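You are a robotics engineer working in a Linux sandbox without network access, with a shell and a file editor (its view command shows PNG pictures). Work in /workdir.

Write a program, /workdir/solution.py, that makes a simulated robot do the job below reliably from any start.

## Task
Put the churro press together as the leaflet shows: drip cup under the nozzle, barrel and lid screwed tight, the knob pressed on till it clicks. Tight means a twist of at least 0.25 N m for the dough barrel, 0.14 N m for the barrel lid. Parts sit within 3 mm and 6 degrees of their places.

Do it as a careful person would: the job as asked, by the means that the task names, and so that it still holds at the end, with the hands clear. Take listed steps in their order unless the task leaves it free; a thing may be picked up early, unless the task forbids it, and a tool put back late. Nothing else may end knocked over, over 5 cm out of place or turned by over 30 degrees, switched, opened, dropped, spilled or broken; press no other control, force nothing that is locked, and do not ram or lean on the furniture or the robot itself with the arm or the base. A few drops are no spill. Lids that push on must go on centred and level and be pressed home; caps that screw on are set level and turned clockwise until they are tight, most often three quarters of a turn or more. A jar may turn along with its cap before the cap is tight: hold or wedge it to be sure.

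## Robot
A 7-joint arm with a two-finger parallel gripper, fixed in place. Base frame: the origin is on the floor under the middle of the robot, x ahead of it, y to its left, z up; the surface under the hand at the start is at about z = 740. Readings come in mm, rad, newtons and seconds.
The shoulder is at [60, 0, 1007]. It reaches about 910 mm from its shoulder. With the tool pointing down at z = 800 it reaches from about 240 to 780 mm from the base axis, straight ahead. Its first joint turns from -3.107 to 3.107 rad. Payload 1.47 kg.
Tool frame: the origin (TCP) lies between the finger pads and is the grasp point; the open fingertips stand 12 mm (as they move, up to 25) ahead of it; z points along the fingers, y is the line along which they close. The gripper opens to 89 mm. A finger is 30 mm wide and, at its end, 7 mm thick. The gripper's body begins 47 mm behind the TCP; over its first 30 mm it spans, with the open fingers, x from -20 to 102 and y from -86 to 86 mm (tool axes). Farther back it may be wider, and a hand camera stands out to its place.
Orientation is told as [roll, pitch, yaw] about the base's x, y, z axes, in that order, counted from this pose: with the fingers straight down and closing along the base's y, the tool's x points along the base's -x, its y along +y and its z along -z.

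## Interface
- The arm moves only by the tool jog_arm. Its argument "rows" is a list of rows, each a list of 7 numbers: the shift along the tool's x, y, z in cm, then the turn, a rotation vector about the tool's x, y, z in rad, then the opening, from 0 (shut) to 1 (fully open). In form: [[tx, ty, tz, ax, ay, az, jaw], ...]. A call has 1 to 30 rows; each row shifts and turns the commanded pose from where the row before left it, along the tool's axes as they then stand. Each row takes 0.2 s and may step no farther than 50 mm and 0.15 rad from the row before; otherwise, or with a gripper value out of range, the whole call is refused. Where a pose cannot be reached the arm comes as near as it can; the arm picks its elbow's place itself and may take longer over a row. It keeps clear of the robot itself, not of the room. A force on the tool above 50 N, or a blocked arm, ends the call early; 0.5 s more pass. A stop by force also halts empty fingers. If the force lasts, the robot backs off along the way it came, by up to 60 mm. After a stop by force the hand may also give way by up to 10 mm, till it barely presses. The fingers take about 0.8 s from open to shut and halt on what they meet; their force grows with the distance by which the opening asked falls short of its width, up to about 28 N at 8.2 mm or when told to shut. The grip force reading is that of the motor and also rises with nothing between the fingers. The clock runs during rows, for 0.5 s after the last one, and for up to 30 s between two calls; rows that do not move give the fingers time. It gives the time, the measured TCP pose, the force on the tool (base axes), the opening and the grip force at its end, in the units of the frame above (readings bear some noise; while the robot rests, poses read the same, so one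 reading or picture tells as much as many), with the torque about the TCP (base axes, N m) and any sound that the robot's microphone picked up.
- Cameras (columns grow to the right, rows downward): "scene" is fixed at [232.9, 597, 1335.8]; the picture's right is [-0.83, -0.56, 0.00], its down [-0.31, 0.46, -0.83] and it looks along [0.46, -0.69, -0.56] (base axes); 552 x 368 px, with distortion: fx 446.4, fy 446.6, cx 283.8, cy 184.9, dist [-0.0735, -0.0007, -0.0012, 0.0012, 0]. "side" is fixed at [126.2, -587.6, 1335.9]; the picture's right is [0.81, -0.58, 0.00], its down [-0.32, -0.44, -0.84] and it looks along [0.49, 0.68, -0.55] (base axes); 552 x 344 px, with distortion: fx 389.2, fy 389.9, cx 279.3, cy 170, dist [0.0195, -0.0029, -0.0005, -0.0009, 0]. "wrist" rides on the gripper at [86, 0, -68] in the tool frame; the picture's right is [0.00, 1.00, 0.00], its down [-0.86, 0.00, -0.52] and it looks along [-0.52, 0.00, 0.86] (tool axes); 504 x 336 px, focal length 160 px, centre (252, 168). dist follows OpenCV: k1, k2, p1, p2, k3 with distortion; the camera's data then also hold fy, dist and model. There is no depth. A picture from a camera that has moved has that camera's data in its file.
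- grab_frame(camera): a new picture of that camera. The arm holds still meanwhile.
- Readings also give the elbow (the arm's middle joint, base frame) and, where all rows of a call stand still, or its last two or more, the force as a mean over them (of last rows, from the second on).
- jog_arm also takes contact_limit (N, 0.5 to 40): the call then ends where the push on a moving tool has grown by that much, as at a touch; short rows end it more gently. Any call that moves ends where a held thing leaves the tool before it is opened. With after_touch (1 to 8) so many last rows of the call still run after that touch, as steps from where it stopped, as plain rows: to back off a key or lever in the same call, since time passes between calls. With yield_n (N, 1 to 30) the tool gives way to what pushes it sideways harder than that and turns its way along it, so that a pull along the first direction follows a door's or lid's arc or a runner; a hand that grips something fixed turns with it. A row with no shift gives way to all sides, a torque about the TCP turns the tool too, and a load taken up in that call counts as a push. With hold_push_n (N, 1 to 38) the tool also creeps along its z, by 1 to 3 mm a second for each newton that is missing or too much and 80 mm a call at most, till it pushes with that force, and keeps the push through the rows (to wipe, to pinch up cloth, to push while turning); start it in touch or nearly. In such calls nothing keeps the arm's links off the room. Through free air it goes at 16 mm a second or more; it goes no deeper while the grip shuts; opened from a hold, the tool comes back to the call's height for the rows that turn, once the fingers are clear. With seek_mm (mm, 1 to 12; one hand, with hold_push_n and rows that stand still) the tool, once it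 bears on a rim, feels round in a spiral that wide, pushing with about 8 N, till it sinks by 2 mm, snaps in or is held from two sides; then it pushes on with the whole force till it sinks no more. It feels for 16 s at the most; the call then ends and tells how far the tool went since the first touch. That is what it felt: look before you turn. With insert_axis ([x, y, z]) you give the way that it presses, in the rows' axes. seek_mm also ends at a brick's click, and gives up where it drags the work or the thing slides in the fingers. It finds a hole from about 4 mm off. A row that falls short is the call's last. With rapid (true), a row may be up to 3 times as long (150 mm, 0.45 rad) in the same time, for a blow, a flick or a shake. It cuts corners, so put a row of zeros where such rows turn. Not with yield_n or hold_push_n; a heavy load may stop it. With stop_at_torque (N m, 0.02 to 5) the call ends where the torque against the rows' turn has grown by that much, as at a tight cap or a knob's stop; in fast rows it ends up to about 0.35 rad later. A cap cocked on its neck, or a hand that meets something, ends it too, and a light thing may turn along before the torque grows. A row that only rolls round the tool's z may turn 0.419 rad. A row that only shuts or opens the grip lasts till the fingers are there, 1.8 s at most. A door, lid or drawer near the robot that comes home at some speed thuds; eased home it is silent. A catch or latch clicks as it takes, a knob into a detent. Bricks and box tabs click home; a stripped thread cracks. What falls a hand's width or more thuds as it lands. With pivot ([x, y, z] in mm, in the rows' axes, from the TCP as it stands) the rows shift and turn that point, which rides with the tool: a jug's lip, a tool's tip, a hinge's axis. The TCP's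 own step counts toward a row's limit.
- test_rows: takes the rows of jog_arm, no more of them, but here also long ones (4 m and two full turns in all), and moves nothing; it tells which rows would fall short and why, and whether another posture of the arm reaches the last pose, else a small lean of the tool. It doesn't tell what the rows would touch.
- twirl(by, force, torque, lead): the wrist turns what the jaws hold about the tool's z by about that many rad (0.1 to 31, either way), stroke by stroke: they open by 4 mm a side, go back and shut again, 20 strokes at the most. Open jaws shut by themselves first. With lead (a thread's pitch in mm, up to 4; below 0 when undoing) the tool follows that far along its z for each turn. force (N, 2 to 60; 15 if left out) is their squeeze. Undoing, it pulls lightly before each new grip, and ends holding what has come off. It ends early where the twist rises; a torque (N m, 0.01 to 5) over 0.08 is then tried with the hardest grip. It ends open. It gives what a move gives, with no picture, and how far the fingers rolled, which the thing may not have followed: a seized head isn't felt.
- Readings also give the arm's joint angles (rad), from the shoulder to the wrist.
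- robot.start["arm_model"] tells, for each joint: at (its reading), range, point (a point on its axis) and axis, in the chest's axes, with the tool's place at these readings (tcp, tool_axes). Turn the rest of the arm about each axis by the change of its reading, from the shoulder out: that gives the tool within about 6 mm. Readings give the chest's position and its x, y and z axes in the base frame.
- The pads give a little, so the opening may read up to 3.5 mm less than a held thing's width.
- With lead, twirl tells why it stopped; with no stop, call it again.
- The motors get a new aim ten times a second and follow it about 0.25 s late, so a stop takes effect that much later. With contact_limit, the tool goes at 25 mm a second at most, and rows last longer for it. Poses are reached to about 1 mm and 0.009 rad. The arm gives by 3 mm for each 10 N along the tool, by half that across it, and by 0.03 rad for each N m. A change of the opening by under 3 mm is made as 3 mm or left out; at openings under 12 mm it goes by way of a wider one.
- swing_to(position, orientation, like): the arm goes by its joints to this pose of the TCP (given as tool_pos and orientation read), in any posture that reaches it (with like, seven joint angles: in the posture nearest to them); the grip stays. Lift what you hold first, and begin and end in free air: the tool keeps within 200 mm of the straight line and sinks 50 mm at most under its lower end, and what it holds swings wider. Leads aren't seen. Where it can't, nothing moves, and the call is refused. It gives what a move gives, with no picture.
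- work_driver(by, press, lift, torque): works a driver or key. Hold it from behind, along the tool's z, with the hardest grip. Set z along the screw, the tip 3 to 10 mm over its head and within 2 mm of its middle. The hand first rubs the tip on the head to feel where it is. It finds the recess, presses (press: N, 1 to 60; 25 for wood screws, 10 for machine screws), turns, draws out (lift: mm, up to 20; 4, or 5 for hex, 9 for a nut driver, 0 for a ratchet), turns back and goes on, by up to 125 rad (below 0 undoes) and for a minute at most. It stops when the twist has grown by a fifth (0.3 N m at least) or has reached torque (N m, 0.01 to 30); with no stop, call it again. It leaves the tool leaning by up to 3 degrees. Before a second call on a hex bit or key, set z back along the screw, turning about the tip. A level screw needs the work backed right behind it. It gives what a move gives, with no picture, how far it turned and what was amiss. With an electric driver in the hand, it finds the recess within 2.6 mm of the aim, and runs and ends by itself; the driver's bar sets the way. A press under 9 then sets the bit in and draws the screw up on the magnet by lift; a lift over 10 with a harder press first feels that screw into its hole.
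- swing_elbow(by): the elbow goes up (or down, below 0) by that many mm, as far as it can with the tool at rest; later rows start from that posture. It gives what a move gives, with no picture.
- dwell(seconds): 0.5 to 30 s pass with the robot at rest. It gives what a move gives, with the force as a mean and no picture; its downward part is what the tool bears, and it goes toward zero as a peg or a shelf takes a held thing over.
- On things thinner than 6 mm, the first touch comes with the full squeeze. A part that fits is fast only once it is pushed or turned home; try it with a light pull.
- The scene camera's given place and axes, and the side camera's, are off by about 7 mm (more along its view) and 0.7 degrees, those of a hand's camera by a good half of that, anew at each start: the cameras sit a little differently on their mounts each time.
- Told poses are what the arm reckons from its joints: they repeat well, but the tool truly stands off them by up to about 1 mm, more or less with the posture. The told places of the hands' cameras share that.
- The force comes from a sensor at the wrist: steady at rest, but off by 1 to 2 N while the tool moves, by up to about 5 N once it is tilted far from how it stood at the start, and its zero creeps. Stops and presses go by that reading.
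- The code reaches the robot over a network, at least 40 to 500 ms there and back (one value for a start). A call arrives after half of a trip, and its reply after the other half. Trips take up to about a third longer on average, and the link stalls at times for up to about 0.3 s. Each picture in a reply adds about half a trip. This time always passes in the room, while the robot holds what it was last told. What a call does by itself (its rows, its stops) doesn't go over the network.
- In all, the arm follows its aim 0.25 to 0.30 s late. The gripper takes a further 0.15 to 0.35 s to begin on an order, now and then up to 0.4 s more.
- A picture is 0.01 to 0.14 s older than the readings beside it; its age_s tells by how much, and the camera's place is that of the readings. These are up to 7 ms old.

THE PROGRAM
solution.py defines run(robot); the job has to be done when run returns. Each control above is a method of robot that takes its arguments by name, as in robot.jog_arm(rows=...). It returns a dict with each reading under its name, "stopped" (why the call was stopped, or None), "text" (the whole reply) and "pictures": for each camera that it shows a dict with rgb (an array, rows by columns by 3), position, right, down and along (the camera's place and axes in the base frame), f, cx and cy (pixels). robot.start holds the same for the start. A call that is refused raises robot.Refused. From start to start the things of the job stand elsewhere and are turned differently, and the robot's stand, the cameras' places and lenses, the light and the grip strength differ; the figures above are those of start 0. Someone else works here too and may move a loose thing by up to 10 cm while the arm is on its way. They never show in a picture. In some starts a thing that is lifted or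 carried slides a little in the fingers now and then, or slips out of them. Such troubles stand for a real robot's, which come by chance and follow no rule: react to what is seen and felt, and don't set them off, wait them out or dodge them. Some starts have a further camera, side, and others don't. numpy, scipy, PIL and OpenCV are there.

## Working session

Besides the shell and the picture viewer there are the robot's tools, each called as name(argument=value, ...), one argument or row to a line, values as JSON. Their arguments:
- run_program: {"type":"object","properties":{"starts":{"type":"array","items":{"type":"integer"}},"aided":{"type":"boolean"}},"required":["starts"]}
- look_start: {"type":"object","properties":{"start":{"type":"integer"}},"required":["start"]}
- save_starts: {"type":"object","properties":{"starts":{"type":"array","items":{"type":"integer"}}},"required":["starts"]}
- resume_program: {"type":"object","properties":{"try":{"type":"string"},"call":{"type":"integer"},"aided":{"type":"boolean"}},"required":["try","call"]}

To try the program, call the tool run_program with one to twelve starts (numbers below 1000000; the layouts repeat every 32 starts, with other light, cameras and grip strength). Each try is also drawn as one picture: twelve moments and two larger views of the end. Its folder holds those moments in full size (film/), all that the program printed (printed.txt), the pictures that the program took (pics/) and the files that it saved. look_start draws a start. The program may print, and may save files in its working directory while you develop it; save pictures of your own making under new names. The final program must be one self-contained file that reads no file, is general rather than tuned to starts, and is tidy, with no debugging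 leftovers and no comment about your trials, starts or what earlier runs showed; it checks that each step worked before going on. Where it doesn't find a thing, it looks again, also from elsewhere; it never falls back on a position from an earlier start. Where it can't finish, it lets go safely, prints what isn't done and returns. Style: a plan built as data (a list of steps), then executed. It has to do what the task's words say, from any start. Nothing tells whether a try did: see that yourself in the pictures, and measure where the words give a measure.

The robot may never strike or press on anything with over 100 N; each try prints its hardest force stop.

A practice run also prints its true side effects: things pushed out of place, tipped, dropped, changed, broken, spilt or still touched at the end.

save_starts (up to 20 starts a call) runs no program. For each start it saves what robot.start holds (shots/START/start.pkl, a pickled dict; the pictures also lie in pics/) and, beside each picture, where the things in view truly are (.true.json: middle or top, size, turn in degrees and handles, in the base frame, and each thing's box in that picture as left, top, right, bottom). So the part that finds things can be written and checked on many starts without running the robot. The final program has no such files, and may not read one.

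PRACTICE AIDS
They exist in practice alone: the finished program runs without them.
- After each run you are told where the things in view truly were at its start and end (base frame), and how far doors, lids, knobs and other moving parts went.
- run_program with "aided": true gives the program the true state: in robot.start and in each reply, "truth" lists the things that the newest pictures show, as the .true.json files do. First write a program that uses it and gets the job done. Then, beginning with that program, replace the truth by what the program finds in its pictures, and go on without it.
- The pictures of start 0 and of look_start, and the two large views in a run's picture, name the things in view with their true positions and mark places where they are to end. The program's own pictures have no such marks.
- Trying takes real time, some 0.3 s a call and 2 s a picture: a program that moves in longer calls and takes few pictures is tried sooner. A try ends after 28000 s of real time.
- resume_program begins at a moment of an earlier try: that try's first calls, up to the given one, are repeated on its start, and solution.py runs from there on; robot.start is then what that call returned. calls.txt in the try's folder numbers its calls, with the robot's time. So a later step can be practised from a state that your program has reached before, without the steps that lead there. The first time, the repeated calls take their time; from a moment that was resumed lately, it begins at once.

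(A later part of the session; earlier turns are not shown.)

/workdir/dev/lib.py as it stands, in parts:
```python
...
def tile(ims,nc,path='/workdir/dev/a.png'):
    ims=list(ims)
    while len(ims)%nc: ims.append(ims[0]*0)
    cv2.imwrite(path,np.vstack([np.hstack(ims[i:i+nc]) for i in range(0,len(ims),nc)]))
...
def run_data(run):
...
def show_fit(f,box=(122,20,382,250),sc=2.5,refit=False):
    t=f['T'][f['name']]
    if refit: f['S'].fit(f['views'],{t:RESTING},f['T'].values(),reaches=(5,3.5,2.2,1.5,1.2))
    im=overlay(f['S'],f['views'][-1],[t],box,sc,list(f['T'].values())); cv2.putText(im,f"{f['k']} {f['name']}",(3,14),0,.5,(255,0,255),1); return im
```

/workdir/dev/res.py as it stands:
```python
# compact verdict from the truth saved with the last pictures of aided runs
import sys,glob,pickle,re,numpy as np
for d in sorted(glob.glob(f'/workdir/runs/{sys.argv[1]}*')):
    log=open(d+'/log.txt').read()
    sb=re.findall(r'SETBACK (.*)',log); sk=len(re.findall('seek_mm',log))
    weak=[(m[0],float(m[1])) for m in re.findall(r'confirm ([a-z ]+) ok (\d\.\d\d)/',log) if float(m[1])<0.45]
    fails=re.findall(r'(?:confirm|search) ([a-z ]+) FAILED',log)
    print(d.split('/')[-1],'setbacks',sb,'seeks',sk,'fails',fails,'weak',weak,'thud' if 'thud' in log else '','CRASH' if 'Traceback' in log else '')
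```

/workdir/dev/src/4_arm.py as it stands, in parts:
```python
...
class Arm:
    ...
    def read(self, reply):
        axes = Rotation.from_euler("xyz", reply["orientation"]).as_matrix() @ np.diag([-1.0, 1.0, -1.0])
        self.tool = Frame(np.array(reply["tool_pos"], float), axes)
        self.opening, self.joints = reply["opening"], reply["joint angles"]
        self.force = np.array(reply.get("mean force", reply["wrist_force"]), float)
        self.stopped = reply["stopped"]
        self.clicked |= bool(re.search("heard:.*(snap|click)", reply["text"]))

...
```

run_program(
  starts=[96,97,98,99,100,101,102,103],
  aided=true,
)

```text
start 96: the program ran to its end; ended at 502 s after 241 calls; force stops 0; side effects: none; picture: runs/045_start96/film.png
truly, at the start (base frame, mm): press stand middle [635.0, -30.0, 787.0], turned -90.0 degrees; drip cup middle [570.0, -225.0, 753.0], turned -90.0 degrees; star nozzle middle [585.0, 255.0, 753.0], turned -90.0 degrees; sealing ring middle [585.0, 168.0, 755.0], turned -90.0 degrees; plunger middle [705.0, 165.0, 827.0], turned -90.0 degrees; cross handle middle [660.0, -270.0, 753.0], turned -90.0 degrees; dough barrel middle [705.0, 250.0, 799.0], turned -90.0 degrees; barrel lid middle [570.0, -312.0, 753.0], turned -90.0 degrees; top knob middle [727.0, -270.0, 756.0], turned -90.0 degrees; grey parts tray middle [645.0, 210.0, 746.0], turned -90.0 degrees
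truly, at the end (base frame, mm): press stand middle [635.0, -30.0, 787.0], turned -90.0 degrees; drip cup middle [654.0, -30.0, 763.0], turned -112.0 degrees; star nozzle middle [652.0, -30.0, 809.0], turned -177.0 degrees; sealing ring middle [654.0, -30.0, 821.0], turned 179.0 degrees; plunger middle [653.0, -30.0, 907.0], turned -107.0 degrees; cross handle middle [654.0, -30.0, 973.0], turned -91.0 degrees; dough barrel middle [653.0, -30.0, 879.0], turned -133.0 degrees; barrel lid middle [653.0, -30.0, 933.0], turned -48.0 degrees; top knob middle [653.0, -30.0, 994.0], turned -95.0 degrees; grey parts tray middle [645.0, 210.0, 746.0], turned -90.0 degrees; grey spares tray middle [645.0, -270.0, 746.0], turned -90.0 degrees
calls 241 pics 58 cpu 52

start 97: the program ran to its end; ended at 650 s after 300 calls; force stops 0; side effects: none; picture: runs/045_start97/film.png
truly, at the start (base frame, mm): press stand middle [635.0, -30.0, 787.0], turned -90.0 degrees; drip cup middle [570.0, -225.0, 753.0], turned -90.0 degrees; star nozzle middle [585.0, 255.0, 753.0], turned -90.0 degrees; sealing ring middle [585.0, 168.0, 755.0], turned -90.0 degrees; plunger middle [705.0, 165.0, 827.0], turned -90.0 degrees; cross handle middle [660.0, -270.0, 753.0], turned -90.0 degrees; dough barrel middle [705.0, 250.0, 799.0], turned -90.0 degrees; barrel lid middle [570.0, -312.0, 753.0], turned -90.0 degrees; top knob middle [727.0, -270.0, 756.0], turned -90.0 degrees; grey spares tray middle [645.0, -270.0, 746.0], turned -90.0 degrees
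truly, at the end (base frame, mm): press stand middle [635.0, -30.0, 787.0], turned -90.0 degrees; drip cup middle [652.0, -30.0, 763.0], turned -81.0 degrees; star nozzle middle [653.0, -30.0, 809.0], turned -149.0 degrees; sealing ring middle [652.0, -31.0, 821.0], turned 178.0 degrees; plunger middle [653.0, -31.0, 907.0], turned -107.0 degrees; cross handle middle [652.0, -31.0, 973.0], turned -90.0 degrees; dough barrel middle [653.0, -30.0, 879.0], turned -136.0 degrees; barrel lid middle [653.0, -30.0, 933.0], turned -62.0 degrees; top knob middle [653.0, -31.0, 994.0], turned -86.0 degrees; grey parts tray middle [645.0, 210.0, 746.0], turned -90.0 degrees; grey spares tray middle [645.0, -270.0, 746.0], turned -90.0 degrees
While trying to screw the barrel lid tight: the arm was stopped: stopped in row 6: the held thing left the tool; the commanded pose is now the measured one
calls 300 pics 76 cpu 86

start 98: the program ran to its end; ended at 1544 s after 957 calls; force stops 0; side effects: none; picture: runs/045_start98/film.png
truly, at the start (base frame, mm): press stand middle [679.0, -74.0, 787.0], turned -95.0 degrees; drip cup middle [572.0, -281.0, 753.0], turned -91.0 degrees; star nozzle middle [585.0, 205.0, 753.0], turned -90.0 degrees; sealing ring middle [585.0, 118.0, 755.0], turned -90.0 degrees; plunger middle [705.0, 115.0, 827.0], turned -90.0 degrees; cross handle middle [662.0, -328.0, 753.0], turned -91.0 degrees; dough barrel middle [705.0, 200.0, 799.0], turned -90.0 degrees; barrel lid middle [571.0, -368.0, 753.0], turned -91.0 degrees; top knob middle [729.0, -329.0, 756.0], turned -91.0 degrees
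truly, at the end (base frame, mm): press stand middle [679.0, -74.0, 787.0], turned -95.0 degrees; drip cup middle [696.0, -76.0, 763.0], turned -131.0 degrees; star nozzle middle [697.0, -75.0, 809.0], turned 173.0 degrees; sealing ring middle [696.0, -74.0, 821.0], turned 171.0 degrees; plunger middle [697.0, -75.0, 907.0], turned -107.0 degrees; cross handle middle [662.0, -328.0, 753.0], turned -91.0 degrees; dough barrel middle [696.0, -76.0, 879.0], turned -139.0 degrees; barrel lid middle [696.0, -76.0, 933.0], turned -50.0 degrees; top knob middle [729.0, -329.0, 756.0], turned -91.0 degrees; grey parts tray middle [645.0, 160.0, 746.0], turned -90.0 degrees
While trying to put the cross handle on the rod: the cross handle can't be taken upright
While trying to put the cross handle on the rod: the cross handle can't be taken upright
While trying to put the cross handle on the rod: the cross handle can't be taken upright
While trying to put the cross handle on the rod: the cross handle can't be taken upright
While trying to put the cross handle on the rod: the cross handle can't be taken upright
While trying to put the cross handle on the rod: the cross handle can't be taken upright
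Not done: put the cross handle on the rod; press the top knob on till it clicks
calls 957 pics 369 cpu 188

start 99: the program ran to its end; ended at 621 s after 259 calls; force stops 0; side effects: none; picture: runs/045_start99/film.png
truly, at the start (base frame, mm): press stand middle [668.0, -113.0, 787.0], turned -1.0 degrees; drip cup middle [570.0, -325.0, 753.0], turned -90.0 degrees; star nozzle middle [584.0, 153.0, 753.0], turned -87.0 degrees; sealing ring middle [589.0, 66.0, 755.0], turned -87.0 degrees; plunger middle [709.0, 70.0, 827.0], turned -87.0 degrees; cross handle middle [660.0, -370.0, 753.0], turned -90.0 degrees; dough barrel middle [704.0, 155.0, 799.0], turned -87.0 degrees; barrel lid middle [570.0, -412.0, 753.0], turned -90.0 degrees; top knob middle [727.0, -370.0, 756.0], turned -90.0 degrees; grey parts tray middle [646.0, 112.0, 746.0], turned -87.0 degrees
truly, at the end (base frame, mm): press stand middle [668.0, -112.0, 787.0], turned -1.0 degrees; drip cup middle [667.0, -95.0, 763.0], turned -35.0 degrees; star nozzle middle [668.0, -95.0, 809.0], turned 168.0 degrees; sealing ring middle [669.0, -95.0, 821.0], turned 173.0 degrees; plunger middle [668.0, -94.0, 907.0], turned -101.0 degrees; cross handle middle [669.0, -95.0, 973.0], turned -3.0 degrees; dough barrel middle [668.0, -95.0, 879.0], turned -143.0 degrees; barrel lid middle [668.0, -95.0, 933.0], turned -66.0 degrees; top knob middle [668.0, -94.0, 994.0], turned -93.0 degrees; grey parts tray middle [646.0, 112.0, 746.0], turned -87.0 degrees
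calls 259 pics 65 cpu 63

start 100: the program ran to its end; ended at 596 s after 274 calls; force stops 0; side effects: none; picture: runs/045_start100/film.png
truly, at the start (base frame, mm): press stand middle [638.0, -31.0, 787.0], turned -90.0 degrees; drip cup middle [564.0, -227.0, 753.0], turned -89.0 degrees; star nozzle middle [572.0, 247.0, 753.0], turned -87.0 degrees; sealing ring middle [578.0, 160.0, 755.0], turned -87.0 degrees; plunger middle [698.0, 164.0, 827.0], turned -87.0 degrees; cross handle middle [655.0, -270.0, 753.0], turned -89.0 degrees; dough barrel middle [693.0, 249.0, 799.0], turned -87.0 degrees; barrel lid middle [566.0, -314.0, 753.0], turned -89.0 degrees; top knob middle [722.0, -269.0, 756.0], turned -89.0 degrees; grey parts tray middle [635.0, 206.0, 746.0], turned -87.0 degrees
truly, at the end (base frame, mm): press stand middle [638.0, -31.0, 787.0], turned -90.0 degrees; drip cup middle [656.0, -30.0, 763.0], turned -52.0 degrees; star nozzle middle [656.0, -30.0, 809.0], turned 175.0 degrees; sealing ring middle [656.0, -30.0, 821.0], turned 177.0 degrees; plunger middle [656.0, -30.0, 907.0], turned -104.0 degrees; cross handle middle [657.0, -31.0, 973.0], turned -89.0 degrees; dough barrel middle [656.0, -31.0, 879.0], turned -131.0 degrees; barrel lid middle [656.0, -31.0, 933.0], turned -19.0 degrees; top knob middle [656.0, -30.0, 994.0], turned -91.0 degrees; grey parts tray middle [635.0, 206.0, 746.0], turned -87.0 degrees; grey spares tray middle [637.0, -276.0, 746.0], turned -88.0 degrees
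While trying to screw the barrel lid tight: the fingers did not close on the barrel lid
calls 274 pics 66 cpu 69

start 101: the program ran to its end; ended at 544 s after 246 calls; force stops 0; side effects: none; picture: runs/045_start101/film.png
truly, at the start (base frame, mm): press stand middle [636.0, 70.0, 787.0], turned -90.0 degrees; drip cup middle [570.0, -125.0, 753.0], turned -90.0 degrees; star nozzle middle [565.0, 349.0, 753.0], turned -84.0 degrees; sealing ring middle [574.0, 262.0, 755.0], turned -84.0 degrees; plunger middle [694.0, 272.0, 827.0], turned -84.0 degrees; cross handle middle [660.0, -170.0, 753.0], turned -90.0 degrees; dough barrel middle [685.0, 356.0, 799.0], turned -84.0 degrees; barrel lid middle [570.0, -212.0, 753.0], turned -90.0 degrees; top knob middle [727.0, -170.0, 756.0], turned -90.0 degrees; grey spares tray middle [645.0, -170.0, 746.0], turned -90.0 degrees
truly, at the end (base frame, mm): press stand middle [636.0, 70.0, 787.0], turned -90.0 degrees; drip cup middle [654.0, 69.0, 763.0], turned -105.0 degrees; star nozzle middle [653.0, 71.0, 809.0], turned -168.0 degrees; sealing ring middle [652.0, 71.0, 821.0], turned -171.0 degrees; plunger middle [654.0, 70.0, 907.0], turned -101.0 degrees; cross handle middle [654.0, 70.0, 973.0], turned 89.0 degrees; dough barrel middle [653.0, 70.0, 879.0], turned -150.0 degrees; barrel lid middle [653.0, 70.0, 933.0], turned -43.0 degrees; top knob middle [654.0, 70.0, 994.0], turned -80.0 degrees; grey spares tray middle [645.0, -170.0, 746.0], turned -90.0 degrees
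calls 246 pics 57 cpu 51

start 102: the program ran to its end; ended at 1440 s after 874 calls; force stops 0; side effects: none; picture: runs/045_start102/film.png
truly, at the start (base frame, mm): press stand middle [678.0, -54.0, 787.0], turned 14.0 degrees; drip cup middle [572.0, -221.0, 753.0], turned -91.0 degrees; star nozzle middle [588.0, 255.0, 753.0], turned -91.0 degrees; sealing ring middle [587.0, 168.0, 755.0], turned -91.0 degrees; plunger middle [707.0, 163.0, 827.0], turned -91.0 degrees; cross handle middle [661.0, -267.0, 753.0], turned -91.0 degrees; dough barrel middle [708.0, 248.0, 799.0], turned -91.0 degrees; barrel lid middle [571.0, -308.0, 753.0], turned -91.0 degrees; top knob middle [728.0, -268.0, 756.0], turned -91.0 degrees; grey parts tray middle [648.0, 209.0, 746.0], turned -91.0 degrees
truly, at the end (base frame, mm): press stand middle [678.0, -54.0, 787.0], turned 14.0 degrees; drip cup middle [674.0, -38.0, 763.0], turned -115.0 degrees; star nozzle middle [588.0, 255.0, 753.0], turned -91.0 degrees; sealing ring middle [587.0, 168.0, 755.0], turned -91.0 degrees; plunger middle [707.0, 163.0, 827.0], turned -91.0 degrees; cross handle middle [661.0, -267.0, 753.0], turned -91.0 degrees; dough barrel middle [708.0, 248.0, 799.0], turned -91.0 degrees; barrel lid middle [571.0, -308.0, 753.0], turned -91.0 degrees; top knob middle [728.0, -268.0, 756.0], turned -91.0 degrees; grey parts tray middle [648.0, 209.0, 746.0], turned -91.0 degrees; grey spares tray middle [646.0, -267.0, 746.0], turned -91.0 degrees
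While trying to slide the drip cup under the collar: the drip cup is not in its place
While trying to slide the drip cup under the collar: the drip cup can't be taken upright
While trying to slide the drip cup under the collar: the drip cup can't be taken upright
While trying to slide the drip cup under the collar: the drip cup can't be taken upright
While trying to slide the drip cup under the collar: the drip cup can't be taken upright
While trying to slide the drip cup under the collar: the drip cup can't be taken upright
Not done: slide the drip cup under the collar; put the star nozzle into the collar; lay the sealing ring on the nozzle; screw the dough barrel tight; put the plunger into the barrel; screw the barrel lid tight; put the cross handle on the rod; press the top knob on till it clicks
calls 874 pics 307 cpu 371

start 103: the program ran to its end; ended at 520 s after 250 calls; force stops 0; side effects: none; picture: runs/045_start103/film.png
truly, at the start (base frame, mm): press stand middle [695.0, 84.0, 787.0], turned -162.0 degrees; drip cup middle [570.0, -125.0, 753.0], turned -90.0 degrees; star nozzle middle [578.0, 357.0, 753.0], turned -89.0 degrees; sealing ring middle [579.0, 270.0, 755.0], turned -89.0 degrees; plunger middle [699.0, 268.0, 827.0], turned -89.0 degrees; cross handle middle [660.0, -170.0, 753.0], turned -90.0 degrees; dough barrel middle [698.0, 353.0, 799.0], turned -89.0 degrees; barrel lid middle [570.0, -212.0, 753.0], turned -90.0 degrees; top knob middle [727.0, -170.0, 756.0], turned -90.0 degrees
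truly, at the end (base frame, mm): press stand middle [695.0, 84.0, 787.0], turned -162.0 degrees; drip cup middle [699.0, 67.0, 763.0], turned 17.0 degrees; star nozzle middle [700.0, 67.0, 809.0], turned -176.0 degrees; sealing ring middle [701.0, 67.0, 821.0], turned -175.0 degrees; plunger middle [701.0, 67.0, 907.0], turned -106.0 degrees; cross handle middle [701.0, 67.0, 973.0], turned 18.0 degrees; dough barrel middle [700.0, 67.0, 879.0], turned -151.0 degrees; barrel lid middle [700.0, 67.0, 933.0], turned -44.0 degrees; top knob middle [701.0, 67.0, 994.0], turned -81.0 degrees; grey spares tray middle [645.0, -170.0, 746.0], turned -90.0 degrees
calls 250 pics 57 cpu 52
```

```bash
cd /workdir; python dev/res.py 045 | cut -c1-400; grep -n -A45 "== present cross" runs/045_start98/log.txt | head -70 | cut -c1-220
```

```text
045_start100 setbacks ['the fingers did not close on the barrel lid'] seeks 0 fails ['barrel lid', 'barrel lid'] weak [('top knob', 0.41)]  
045_start101 setbacks [] seeks 0 fails [] weak [('plunger', 0.39), ('press', 0.42)]  
045_start102 setbacks ['the drip cup is not in its place', "the drip cup can't be taken upright", "the drip cup can't be taken upright", "the drip cup can't be taken upright", "the drip cup can't be taken upright", "the drip cup can't be taken upright"] seeks 0 fails ['drip cup', 'drip cup', 'drip cup', 'drip cup', 'drip cup', 'drip cup', 'drip cup', 'drip cup', 'drip cup', 'drip cup', 'drip cup',
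045_start103 setbacks [] seeks 0 fails [] weak [('press', 0.39)]  
045_start96 setbacks [] seeks 1 fails [] weak []  
045_start97 setbacks ['the arm was stopped: stopped in row 6: the held thing left the tool; the commanded pose is now the measured one'] seeks 1 fails ['barrel lid', 'cross handle', 'cross handle'] weak [] thud 
045_start98 setbacks ["the cross handle can't be taken upright", "the cross handle can't be taken upright", "the cross handle can't be taken upright", "the cross handle can't be taken upright", "the cross handle can't be taken upright", "the cross handle can't be taken upright"] seeks 0 fails ['cross handle', 'cross handle', 'cross handle', 'cross handle', 'cross handle', 'cross handle', 'cross ha
045_start99 setbacks [] seeks 0 fails ['drip cup', 'drip cup'] weak [('top knob', 0.38)]  
299:== present cross handle
300-== pick cross handle
301-== take cross handle
302-#188 jog_14  t413.3 [634.2, -311.6, 1032.9] [0.0, 0.0, 1.552] F[0.0, -0.3, 0.1] o88.3 g0.0  
303-#189 jog_4  t415.2 [662.3, -327.7, 944.8] [0.001, 0.004, 1.553] F[-0.1, -0.2, 0.2] o43.7 g0.1  
304-#190 PIC 45
305-     confirm cross handle ok 0.81/0.07 [ 662.2 -327.5  743.6] y-90.7 tilt0.0 d[-0.3 -0.4 -0.1] err[ 0.2  0.5 -0.4] true[662.0, -328.0, 753.0] y-91 tilt0
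306-     confirm top knob ok 0.76/0.49 [ 729.  -328.7  744.2] y0.0 tilt0.0 d[-0.5 -0.3 -0.1] err[0.  0.3 0.3] true[729.0, -329.0, 756.0] y-91 tilt0
307-#191 jog_5  t417.2 [662.3, -327.7, 799.9] [-0.001, -0.004, 1.552] F[-0.1, -0.1, 0.0] o43.7 g0.1  
308-#192 PIC 46
309-     confirm cross handle FAILED 0.89/0.03 [ 662.2 -327.5  743.6] y-90.7 tilt0.0 d[0. 0. 0.] err[ 0.2  0.5 -0.4] true[662.0, -328.0, 753.0] y-91 tilt0
310-#193 jog_7  t419.3 [661.9, -327.4, 870.7] [-0.001, -0.002, 1.552] F[-0.1, -0.1, 0.2] o43.7 g0.1  
311-#194 jog_3  t420.7 [662.5, -326.9, 945.6] [-0.003, -0.002, 1.56] F[0.0, -0.1, 0.0] o43.7 g0.0  
312-#195 PIC 47
313-     confirm cross handle ok 0.85/0.08 [ 662.1 -327.   743.7] y-90.9 tilt0.0 d[-0.1  0.4  0.1] err[ 0.1  1.  -0.3] true[662.0, -328.0, 753.0] y-91 tilt0
314-     confirm top knob ok 0.73/0.40 [ 729.2 -328.3  744. ] y0.0 tilt0.0 d[ 0.2  0.4 -0.2] err[0.2 0.7 0.1] true[729.0, -329.0, 756.0] y-91 tilt0
315-#196 jog_5  t422.8 [661.1, -328.5, 799.4] [0.005, 0.002, 1.56] F[-0.1, 0.0, 0.1] o43.7 g0.0  
316-#197 PIC 48
317-     confirm cross handle FAILED 0.89/0.03 [ 662.1 -327.   743.7] y-90.9 tilt0.0 d[0. 0. 0.] err[ 0.1  1.  -0.3] true[662.0, -328.0, 753.0] y-91 tilt0
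318-#198 jog_7  t425.3 [660.4, -328.2, 870.0] [-0.002, 0.006, 1.56] F[-0.5, -0.1, -0.1] o43.7 g0.1  
319-#199 jog_3  t426.6 [663.1, -327.7, 945.0] [0.0, 0.004, 1.553] F[0.0, 0.0, 0.1] o43.7 g0.0  
320-#200 PIC 49
321-     confirm cross handle ok 0.87/0.07 [ 662.3 -326.8  743.8] y-91.1 tilt0.0 d[0.2 0.3 0.1] err[ 0.3  1.2 -0.2] true[662.0, -328.0, 753.0] y-91 tilt0
322-     confirm top knob ok 0.82/0.42 [ 729.6 -328.1  743.8] y0.0 tilt0.0 d[ 0.4  0.2 -0.2] err[ 0.6  0.9 -0. ] true[729.0, -329.0, 756.0] y-91 tilt0
323-#201 jog_5  t428.6 [661.4, -327.0, 800.2] [0.0, 0.002, 1.553] F[-0.3, -0.2, 0.1] o43.7 g0.1  
324-#202 PIC 50
325-     confirm cross handle FAILED 0.88/0.04 [ 662.3 -326.8  743.8] y-91.1 tilt0.0 d[0. 0. 0.] err[ 0.3  1.2 -0.2] true[662.0, -328.0, 753.0] y-91 tilt0
326-#203 jog_7  t430.7 [661.5, -327.1, 871.7] [0.0, 0.004, 1.553] F[-0.2, -0.2, 0.0] o43.7 g0.0  
327-== examine cross handle
328-#204 jog_3  t432.6 [668.4, -302.6, 877.6] [-0.002, -0.007, 1.346] F[0.1, -0.2, 0.0] o88.3 g0.1  
329-#205 PIC 51
330-#206 jog_12  t435.9 [640.0, -315.1, 876.9] [0.005, 0.0, 2.642] F[0.1, -0.1, 0.1] o88.3 g0.1  
331-#207 PIC 52
332-#208 jog_12  t439.1 [644.1, -345.2, 878.4] [0.0, 0.002, -2.339] F[-0.2, -0.1, 0.0] o88.3 g0.1  
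333-#209 PIC 53
334-     study cross handle ok 0.86/0.10 [ 662.2 -327.   743.4] y-91.1 tilt0.0 d[-0.1 -0.2 -0.4] err[ 0.2  1.  -0.6] true[662.0, -328.0, 753.0] y-91 tilt0
335-== take cross handle
336-#210 jog_21  t446.8 [662.5, -327.3, 944.7] [-0.002, 0.005, 1.555] F[0.0, 0.0, 0.1] o43.7 g0.1  
337-#211 PIC 54
338-     confirm cross handle ok 0.87/0.07 [ 662.3 -326.9  743.5] y-91.0 tilt0.0 d[0.1 0.1 0. ] err[ 0.3  1.1 -0.5] true[662.0, -328.0, 753.0] y-91 tilt0
339-     confirm top knob ok 0.81/0.44 [ 729.6 -328.2  743.6] y0.0 tilt0.0 d[-0.  -0.1 -0.2] err[ 0.6  0.8 -0.2] true[729.0, -329.0, 756.0] y-91 tilt0
340-#212 jog_5  t448.8 [661.2, -326.8, 799.8] [0.002, -0.001, 1.555] F[-0.1, -0.1, -0.1] o43.7 g0.0  
341-#213 PIC 55
342-     confirm cross handle FAILED 0.89/0.03 [ 662.3 -326.9  743.5] y-91.0 tilt0.0 d[0. 0. 0.] err[ 0.3  1.1 -0.5] true[662.0, -328.0, 753.0] y-91 tilt0
343-#214 jog_7  t451.0 [661.1, -327.4, 870.5] [0.002, -0.001, 1.555] F[-0.2, -0.2, -0.1] o43.7 g0.1  
344-#215 jog_3  t452.3 [662.3, -326.9, 945.0] [0.0, -0.001, 1.555] F[0.1, -0.2, -0.3] o43.7 g0.0  
--
505:== present cross handle
506-== pick cross handle
507-== take cross handle
508-#317 jog_21  t603.2 [661.2, -326.4, 946.0] [-0.005, 0.004, 1.553] F[-0.1, -0.2, -0.2] o43.9 g0.0  
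509-#318 PIC 99
510-     confirm cross handle ok 0.83/0.07 [ 662.  -327.3  743.4] y-91.0 tilt0.0 d[-0.1 -0.4  0. ] err[-0.   0.7 -0.6] true[662.0, -328.0, 753.0] y-91 tilt0
511-     confirm top knob ok 0.83/0.44 [ 729.5 -328.1  742.2] y0.0 tilt0.0 d[-0.1 -0.3 -0.1] err[ 0.5  0.9 -1.6] true[729.0, -329.0, 756.0] y-91 tilt0
512-#319 jog_5  t605.3 [661.4, -327.2, 799.1] [0.007, 0.0, 1.555] F[-0.3, -0.3, 0.1] o43.9 g0.1  
513-#320 PIC 100
514-     confirm cross handle FAILED 0.89/0.03 [ 662.  -327.3  743.4] y-91.0 tilt0.0 d[0. 0. 0.] err[-0.   0.7 -0.6] true[662.0, -328.0, 753.0] y-91 tilt0
515-#321 jog_7  t607.5 [660.8, -327.7, 870.3] [-0.004, -0.002, 1.555] F[-0.5, -0.3, -0.2] o43.9 g0.2  
516-#322 jog_3  t608.8 [661.6, -327.3, 944.9] [-0.004, -0.002, 1.555] F[-0.3, -0.1, -0.2] o43.9 g0.3  
517-#323 PIC 101
518-     confirm cross handle ok 0.82/0.07 [ 662.1 -326.9  743.3] y-90.9 tilt0.0 d[ 0.2  0.4 -0.2] err[ 0.1  1.1 -0.7] true[662.0, -328.0, 753.0] y-91 tilt0
519-     confirm top knob ok 0.78/0.44 [ 729.9 -327.8  742.2] y0.0 tilt0.0 d[0.4 0.3 0. ] err[ 0.9  1.2 -1.6] true[729.0, -329.0, 756.0] y-91 tilt0
520-#324 jog_5  t611.0 [661.7, -328.1, 799.6] [0.005, 0.002, 1.555] F[0.0, -0.2, 0.0] o43.9 g0.0  
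521-#325 PIC 102
522-     confirm cross handle FAILED 0.88/0.03 [ 662.1 -326.9  743.3] y-90.9 tilt0.0 d[0. 0. 0.] err[ 0.1  1.1 -0.7] true[662.0, -328.0, 753.0] y-91 tilt0
523-#326 jog_7  t613.2 [661.5, -328.3, 870.1] [0.002, 0.004, 1.555] F[-0.1, -0.3, -0.2] o43.9 g0.0  
524-#327 jog_3  t614.5 [662.2, -326.2, 945.0] [-0.005, 0.0, 1.555] F[-0.6, -0.3, -0.3] o43.9 g0.0  
525-#328 PIC 103
526-     confirm cross handle ok 0.86/0.07 [ 662.5 -327.1  743.2] y-91.0 tilt0.0 d[ 0.4 -0.2 -0.1] err[ 0.5  0.9 -0.8] true[662.0, -328.0, 753.0] y-91 tilt0
527-     confirm top knob ok 0.83/0.45 [ 730.2 -327.9  742.1] y0.0 tilt0.0 d[ 0.3 -0.1 -0.1] err[ 1.2  1.1 -1.8] true[729.0, -329.0, 756.0] y-91 tilt0
```

```bash
cd /workdir; grep -n -A75 "== inspect drip" runs/045_start102/log.txt | grep -v "jog_" | head -60 | cut -c1-220; cat dev/lib.py; cat dev/fallen.py | head -30
```

```text
71:== inspect drip cup
73-#46 PIC 11
74-     confirm press ok 0.59/0.68 [673.3 -34.4 739.6] y-76.1 tilt0.0 d[-1.   2.6 -0.4] err[-0.4  2.1 -0.4] true[678.0, -54.0, 787.0] y14 tilt0
75-     confirm drip cup FAILED 0.37/0.27 [674.3 -37.  754. ] y-76.2 tilt0.0 d[0. 0. 0.] err[0.3 1.  0. ] true[674.0, -38.0, 763.0] y-115 tilt0
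79-#50 PIC 12
80-     confirm press ok 0.52/0.66 [674.6 -38.7 739.4] y-76.2 tilt0.0 d[ 0.3 -1.7 -0.6] err[ 0.9 -2.2 -0.6] true[678.0, -54.0, 787.0] y14 tilt0
81-     confirm drip cup FAILED 0.37/0.29 0.34/0.29 0.23/0.35 0.30/0.28 0.28/0.15 0.24/0.13 [674.3 -37.  754. ] y-76.2 tilt0.0 d[0. 0. 0.] err[0.3 1.  0. ] true[674.0, -38.0, 763.0] y-115 tilt0
85-#54 PIC 13
86-     confirm press ok 0.52/0.82 [673.5 -34.4 738.1] y-76.3 tilt0.0 d[-0.8  2.6 -1.9] err[-0.3  2.1 -1.9] true[678.0, -54.0, 787.0] y14 tilt0
87-     confirm drip cup ok 0.38/0.28 0.27/0.22 0.24/0.25 0.26/0.18 0.27/0.09 0.22/0.09 [674.4 -37.4 754. ] y-76.2 tilt0.0 d[ 0.1 -0.3  0. ] err[0.4 0.6 0. ] true[674.0, -38.0, 763.0] y-115 tilt0
88:== inspect drip cup
90-#56 PIC 14
91-     confirm press ok 0.58/0.69 [674.  -35.  740.1] y-76.3 tilt0.0 d[-0.3  2.   0.1] err[0.3 1.5 0.1] true[678.0, -54.0, 787.0] y14 tilt0
92-     confirm drip cup FAILED 0.31/0.29 [674.3 -37.  754. ] y-76.2 tilt0.0 d[0. 0. 0.] err[0.3 1.  0. ] true[674.0, -38.0, 763.0] y-115 tilt0
96-#60 PIC 15
97-     confirm press ok 0.52/0.58 [674.3 -37.  740.2] y-76.4 tilt0.0 d[-0.   0.   0.2] err[ 0.5 -0.5  0.2] true[678.0, -54.0, 787.0] y14 tilt0
98-     confirm drip cup FAILED 0.35/0.32 0.34/0.32 0.29/0.35 0.30/0.28 0.24/0.16 0.22/0.12 [674.3 -37.  754. ] y-76.2 tilt0.0 d[0. 0. 0.] err[0.3 1.  0. ] true[674.0, -38.0, 763.0] y-115 tilt0
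102-#64 PIC 16
103-     confirm press ok 0.50/0.80 [673.5 -34.8 738.3] y-76.7 tilt0.0 d[-0.8  2.2 -1.7] err[-0.4  1.7 -1.7] true[678.0, -54.0, 787.0] y14 tilt0
104-     confirm drip cup FAILED 0.37/0.31 0.40/0.30 0.27/0.25 0.27/0.18 0.25/0.10 0.21/0.09 [674.3 -37.  754. ] y-76.2 tilt0.0 d[0. 0. 0.] err[0.3 1.  0. ] true[674.0, -38.0, 763.0] y-115 tilt0
105-!!!! SETBACK the drip cup is not in its place
106-== recover drip cup
109-== measure_stand 
110-== pick drip cup
111-== find 
115-#70 PIC 17
117-#72 PIC 18
119-#74 PIC 19
120-     search drip cup ok 0.25/0.19 0.21/0.09 0.74/0.12 [ 690.8 -278.4  771.4] y-0.1 tilt97.8  err[   7.8 -240.4    7.2] true[674.0, -38.0, 763.0] y-115 tilt0
121-== examine drip cup
124-#77 PIC 20
126-#79 PIC 21
128-#81 PIC 22
129-     study drip cup FAILED 0.42/0.24 [ 691.3 -279.9  782.1] y0.1 tilt90.3 d[ 0.5 -1.5 10.6] err[   8.3 -241.9   19. ] true[674.0, -38.0, 763.0] y-115 tilt0
130-== find 
134-#85 PIC 23
136-#87 PIC 24
138-#89 PIC 25
139-     search drip cup FAILED 0.24/0.20
141-#91 swin0 {'position': [470.0, 0.0, 1150.0], 'orientation': [0.0, 0.0, 3.141592653589793], 'like': [0, 0, 0, 1.6, 0, 1.6, 0]} t183.3 [470.1, 0.0, 1149.5] [-0.002, -0.002, -3.14] F[0.4, 0.2, -0.5] o88.7 g0.0  
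143-#93 PIC 26
145-#95 PIC 27
147-#97 PIC 28
148-     search drip cup ok 0.25/0.37 0.31/0.36 0.24/0.36 0.18/0.38 0.13/0.39 [543.9 140.  758.7] y179.9 tilt176.2  err[-130.1  178.5  -13.2] true[674.0, -38.0, 763.0] y-115 tilt0
149-== examine drip cup
152-#100 PIC 29
154-#102 PIC 30
156-#104 PIC 31
157-     study drip cup FAILED 0.30/0.50 [545.5 140.7 736.4] y94.2 tilt3.8 d[  1.5   0.8 -22.4] err[-128.9  178.2  -17.7] true[674.0, -38.0, 763.0] y-115 tilt0
158-== find 
162-#108 PIC 32
import glob,pickle,time,json,sys,os
for f in sorted(glob.glob('/workdir/dev/src/[0-9]*.py')): exec(compile(open(f).read(),f,'exec'))
np.set_printoptions(suppress=True,precision=2,linewidth=170)
SH={'press stand':STAND,'drip cup':CUP,'star nozzle':NOZZLE,'sealing ring':RING,'plunger':PLUNGER,'cross handle':HANDLE,'dough barrel':BARREL,'barrel lid':LID,'top knob':KNOB}
def toolof(st): return Frame(np.array(st['tool_pos'],float),Rotation.from_euler('xyz',st['orientation']).as_matrix()@np.diag([-1.,1,-1]))
def views_of(run):
    S=[s for s in pickle.load(open(f'/workdir/runs/{run}/shots.pkl','rb')) if 'wrist' in s['pictures']]
    V=[]; st=pickle.load(open(f'/workdir/shots/{run.split("start")[1]}/start.pkl','rb')); rig=toolof(st).inverse()@camera_frame(st['pictures']['wrist'])
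    for s in S:
        v=View(s['pictures']['wrist'],rig,s['state']['opening']); v.raw=s['pictures']['wrist']['rgb']; v.truth=s.get('truth'); V.append(v)
    return V
def true_things(truth):
    out={}
    for t in truth:
        if t['name'] not in SH: continue
        sh=SH[t['name']]; c=np.array(t['centre'],float); yaw=np.radians(t['yaw']); c[2]=t['foot_top_z'][0]
        if sh is STAND: yaw-=PI/2; c-=18*heading(yaw)
        out[t['name']]=Thing(t['name'],sh,Frame.upright(c,yaw))
    return out
def overlay(sight,v,things,box=None,sc=3,others=None):
    im=cv2.resize(v.raw[...,::-1],None,fx=sc,fy=sc,interpolation=cv2.INTER_CUBIC)
    for t in things:
        pts,n,found,trust,off=sight.match(v,t,others or things,1.2)
        for q,w,o in zip((v.pixels(sight.camera(v),t.pose(pts))+.5)*sc-.5,trust,off):
            cv2.circle(im,(int(q[0]*16),int(q[1]*16)),16,(0,255,0) if w>.5 and abs(o)<.6 else (255,0,255),-1,cv2.LINE_AA,4)
    if box: im=im[int(box[1]*sc):int(box[3]*sc),int(box[0]*sc):int(box[2]*sc)]
    return im
def tile(ims,nc,path='/workdir/dev/a.png'):
    ims=list(ims)
    while len(ims)%nc: ims.append(ims[0]*0)
    cv2.imwrite(path,np.vstack([np.hstack(ims[i:i+nc]) for i in range(0,len(ims),nc)]))
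def mvec(m): return np.r_[m.p,Rotation.from_matrix(m.R).as_rotvec()*100]
STARTS=(0,1,2,3,5,6,7,9,14,17,20,21)
def sight_of(s):
    S=Sight(); S.mount=Frame.upright((0,0,0)).nudged(np.array(json.load(open('/workdir/dev/cal.json'))[str(s)])); return S
NAMES={**SH,'stand':STAND}
def dec(e):
    if isinstance(e,str): return globals()[e]
    def so(x): return Mapped(so(x[0]),x[1],x[2]) if len(x)==3 else globals()[x[0]].solids[x[1]]
    return replace(globals()[e[0]],solids=tuple(so(x) for x in e[1]),shiny=e[2])
def run_data(run):
    d=f'/workdir/runs/{run}/'; st=pickle.load(open(d+'start.pkl','rb')); rig='wrist' in st.get('pictures',{}) and toolof(st).inverse()@camera_frame(st['pictures']['wrist'])
    V=[]
    for s in pickle.load(open(d+'shots.pkl','rb')):
        if 'wrist' not in s['pictures']: V.append(None); continue
        v=View(s['pictures']['wrist'],Frame(*s['rig']) if s.get('rig') else rig,s['state']['opening']); v.raw=s['pictures']['wrist']['rgb']; v.truth=s.get('truth'); v.call=s['call']; V.append(v)
    F=[]
    for kind,k,n,name,ok,m,poses,before in pickle.load(open(d+'fits.pkl','rb')):
        S=Sight(); S.mount=Frame.upright((0,0,0)).nudged(m); T={a:Thing(a,dec(b[2]) if len(b)>2 else NAMES[a],Frame(*b[:2])) for a,b in poses.items()}
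        F.append(dict(kind=kind,k=k,views=V[k-n+1:k+1],name=name,ok=ok,S=S,T=T,before=before and Frame(*before)))
    return V,F
def show_fit(f,box=(122,20,382,250),sc=2.5,refit=False):
    t=f['T'][f['name']]
    if refit: f['S'].fit(f['views'],{t:RESTING},f['T'].values(),reaches=(5,3.5,2.2,1.5,1.2))
    im=overlay(f['S'],f['views'][-1],[t],box,sc,list(f['T'].values())); cv2.putText(im,f"{f['k']} {f['name']}",(3,14),0,.5,(255,0,255),1); return im
exec(open('/workdir/dev/lib.py').read())
def fallen_data(run):
    V,F=run_data(run); last=max(i for i,v in enumerate(V) if v is None); T={}
    for v in V[last+1:]:
        for t in v.truth or []: T[t['name']]=t
    last=next(i for i in range(last+1,len(V)) if abs(V[i].tool.p[2]-985)<3 and abs(V[i].tool.p[0]-570)<3)-1
    return V[:3],V[last+1:last+10],V[last+10:],F[-1]['S'],T,F
def crop(S,v,c,r=45,out=300):
    cam=S.camera(v); p=v.pixels(cam,np.array(c,float)); h=r*v.focal/cam.local(np.array(c,float))[2]
    M=np.array([[out/2/h,0,out/2-p[0]*out/2/h],[0,out/2/h,out/2-p[1]*out/2/h]]); return cv2.warpAffine(v.raw[...,::-1],M,(out,out),flags=cv2.INTER_CUBIC)
```

```bash
cd /workdir; cat > /tmp/v.py <<'E'
exec(open('/workdir/dev/lib.py').read())
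V,F=run_data('045_start98'); V2,F2=run_data('045_start102')
ims=[V[1].raw[...,::-1],V[46].raw[...,::-1],V2[1].raw[...,::-1],V2[11].raw[...,::-1]]
tile([cv2.resize(i,None,fx=1.5,fy=1.5,interpolation=cv2.INTER_CUBIC) for i in ims],2)
fs=[f for f in F2 if f['name']=='drip cup' and f['k'] in(11,12,13,14,15,16)]
tile([show_fit(f,(152,60,352,240),2.5) for f in fs],3,'/workdir/dev/b.png')
E
python /tmp/v.py
```

```text
(no output)
```

View /workdir/dev/a.png

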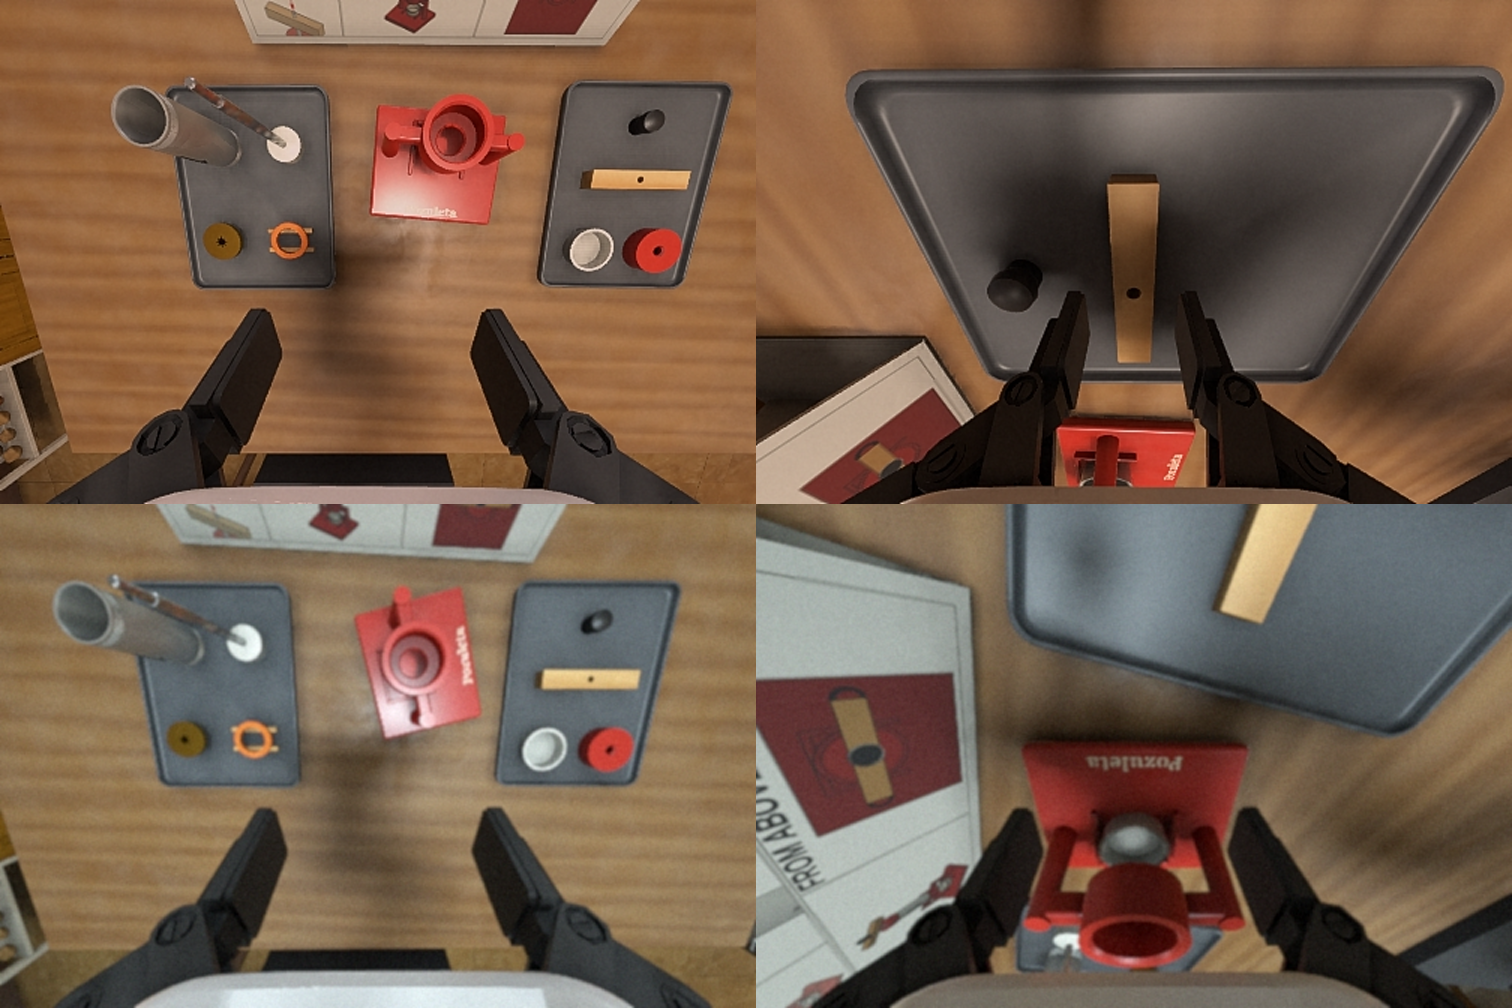

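View /workdir/dev/b.png

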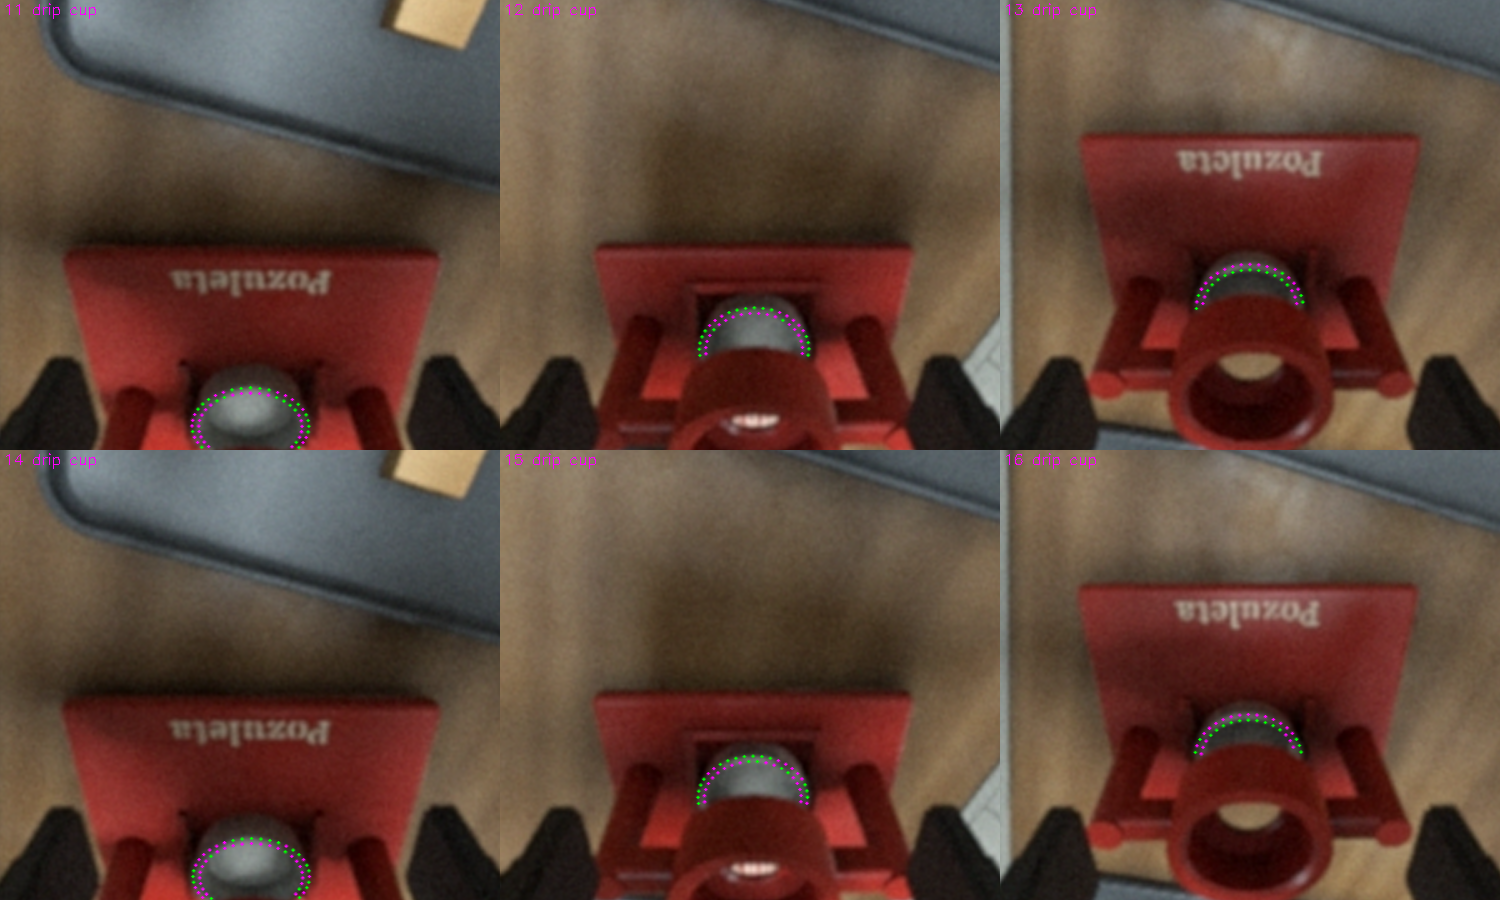

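save_starts(
  starts=[200,201,202,203,204,205,206,207,208,209,210,211,212,213,214,215,216,217,218,219],
)

```text
shots/200: start.pkl, pics/000_scene.true.json, pics/000_wrist.true.json, pics/000_side.true.json
shots/201: start.pkl, pics/000_scene.true.json, pics/000_wrist.true.json, pics/000_side.true.json
shots/202: start.pkl, pics/000_scene.true.json, pics/000_wrist.true.json, pics/000_side.true.json
shots/203: start.pkl, pics/000_scene.true.json, pics/000_wrist.true.json, pics/000_side.true.json
shots/204: start.pkl, pics/000_scene.true.json, pics/000_wrist.true.json, pics/000_side.true.json
shots/205: start.pkl, pics/000_scene.true.json, pics/000_wrist.true.json, pics/000_side.true.json
shots/206: start.pkl, pics/000_scene.true.json, pics/000_wrist.true.json, pics/000_side.true.json
shots/207: start.pkl, pics/000_scene.true.json, pics/000_wrist.true.json, pics/000_side.true.json
shots/208: start.pkl, pics/000_scene.true.json, pics/000_wrist.true.json, pics/000_side.true.json
shots/209: start.pkl, pics/000_scene.true.json, pics/000_wrist.true.json, pics/000_side.true.json
shots/210: start.pkl, pics/000_scene.true.json, pics/000_wrist.true.json, pics/000_side.true.json
shots/211: start.pkl, pics/000_scene.true.json, pics/000_wrist.true.json, pics/000_side.true.json
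shots/212: start.pkl, pics/000_scene.true.json, pics/000_wrist.true.json, pics/000_side.true.json
shots/213: start.pkl, pics/000_scene.true.json, pics/000_wrist.true.json, pics/000_side.true.json
shots/214: start.pkl, pics/000_scene.true.json, pics/000_wrist.true.json, pics/000_side.true.json
shots/215: start.pkl, pics/000_scene.true.json, pics/000_wrist.true.json, pics/000_side.true.json
shots/216: start.pkl, pics/000_scene.true.json, pics/000_wrist.true.json, pics/000_side.true.json
shots/217: start.pkl, pics/000_scene.true.json, pics/000_wrist.true.json, pics/000_side.true.json
shots/218: start.pkl, pics/000_scene.true.json, pics/000_wrist.true.json, pics/000_side.true.json
shots/219: start.pkl, pics/000_scene.true.json, pics/000_wrist.true.json, pics/000_side.true.json
```

save_starts(
  starts=[220,221,222,223,224,225,226,227,228,229,230,231,232,233,234,235,236,237,238,239],
)

```text
shots/220: start.pkl, pics/000_scene.true.json, pics/000_wrist.true.json, pics/000_side.true.json
shots/221: start.pkl, pics/000_scene.true.json, pics/000_wrist.true.json, pics/000_side.true.json
shots/222: start.pkl, pics/000_scene.true.json, pics/000_wrist.true.json, pics/000_side.true.json
shots/223: start.pkl, pics/000_scene.true.json, pics/000_wrist.true.json, pics/000_side.true.json
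shots/224: start.pkl, pics/000_scene.true.json, pics/000_wrist.true.json, pics/000_side.true.json
shots/225: start.pkl, pics/000_scene.true.json, pics/000_wrist.true.json, pics/000_side.true.json
shots/226: start.pkl, pics/000_scene.true.json, pics/000_wrist.true.json, pics/000_side.true.json
shots/227: start.pkl, pics/000_scene.true.json, pics/000_wrist.true.json, pics/000_side.true.json
shots/228: start.pkl, pics/000_scene.true.json, pics/000_wrist.true.json, pics/000_side.true.json
shots/229: start.pkl, pics/000_scene.true.json, pics/000_wrist.true.json, pics/000_side.true.json
shots/230: start.pkl, pics/000_scene.true.json, pics/000_wrist.true.json, pics/000_side.true.json
shots/231: start.pkl, pics/000_scene.true.json, pics/000_wrist.true.json, pics/000_side.true.json
shots/232: start.pkl, pics/000_scene.true.json, pics/000_wrist.true.json, pics/000_side.true.json
shots/233: start.pkl, pics/000_scene.true.json, pics/000_wrist.true.json, pics/000_side.true.json
shots/234: start.pkl, pics/000_scene.true.json, pics/000_wrist.true.json, pics/000_side.true.json
shots/235: start.pkl, pics/000_scene.true.json, pics/000_wrist.true.json, pics/000_side.true.json
shots/236: start.pkl, pics/000_scene.true.json, pics/000_wrist.true.json, pics/000_side.true.json
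shots/237: start.pkl, pics/000_scene.true.json, pics/000_wrist.true.json, pics/000_side.true.json
shots/238: start.pkl, pics/000_scene.true.json, pics/000_wrist.true.json, pics/000_side.true.json
shots/239: start.pkl, pics/000_scene.true.json, pics/000_wrist.true.json, pics/000_side.true.json
```

save_starts(
  starts=[240,241,242,243,244,245,246,247,248,249,250,251,252,253,254,255,256,257,258,259],
)

```text
shots/240: start.pkl, pics/000_scene.true.json, pics/000_wrist.true.json, pics/000_side.true.json
shots/241: start.pkl, pics/000_scene.true.json, pics/000_wrist.true.json, pics/000_side.true.json
shots/242: start.pkl, pics/000_scene.true.json, pics/000_wrist.true.json, pics/000_side.true.json
shots/243: start.pkl, pics/000_scene.true.json, pics/000_wrist.true.json, pics/000_side.true.json
shots/244: start.pkl, pics/000_scene.true.json, pics/000_wrist.true.json, pics/000_side.true.json
shots/245: start.pkl, pics/000_scene.true.json, pics/000_wrist.true.json, pics/000_side.true.json
shots/246: start.pkl, pics/000_scene.true.json, pics/000_wrist.true.json, pics/000_side.true.json
shots/247: start.pkl, pics/000_scene.true.json, pics/000_wrist.true.json, pics/000_side.true.json
shots/248: start.pkl, pics/000_scene.true.json, pics/000_wrist.true.json, pics/000_side.true.json
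shots/249: start.pkl, pics/000_scene.true.json, pics/000_wrist.true.json, pics/000_side.true.json
shots/250: start.pkl, pics/000_scene.true.json, pics/000_wrist.true.json, pics/000_side.true.json
shots/251: start.pkl, pics/000_scene.true.json, pics/000_wrist.true.json, pics/000_side.true.json
shots/252: start.pkl, pics/000_scene.true.json, pics/000_wrist.true.json, pics/000_side.true.json
shots/253: start.pkl, pics/000_scene.true.json, pics/000_wrist.true.json, pics/000_side.true.json
shots/254: start.pkl, pics/000_scene.true.json, pics/000_wrist.true.json, pics/000_side.true.json
shots/255: start.pkl, pics/000_scene.true.json, pics/000_wrist.true.json, pics/000_side.true.json
shots/256: start.pkl, pics/000_scene.true.json, pics/000_wrist.true.json, pics/000_side.true.json
shots/257: start.pkl, pics/000_scene.true.json, pics/000_wrist.true.json, pics/000_side.true.json
shots/258: start.pkl, pics/000_scene.true.json, pics/000_wrist.true.json, pics/000_side.true.json
shots/259: start.pkl, pics/000_scene.true.json, pics/000_wrist.true.json, pics/000_side.true.json
```

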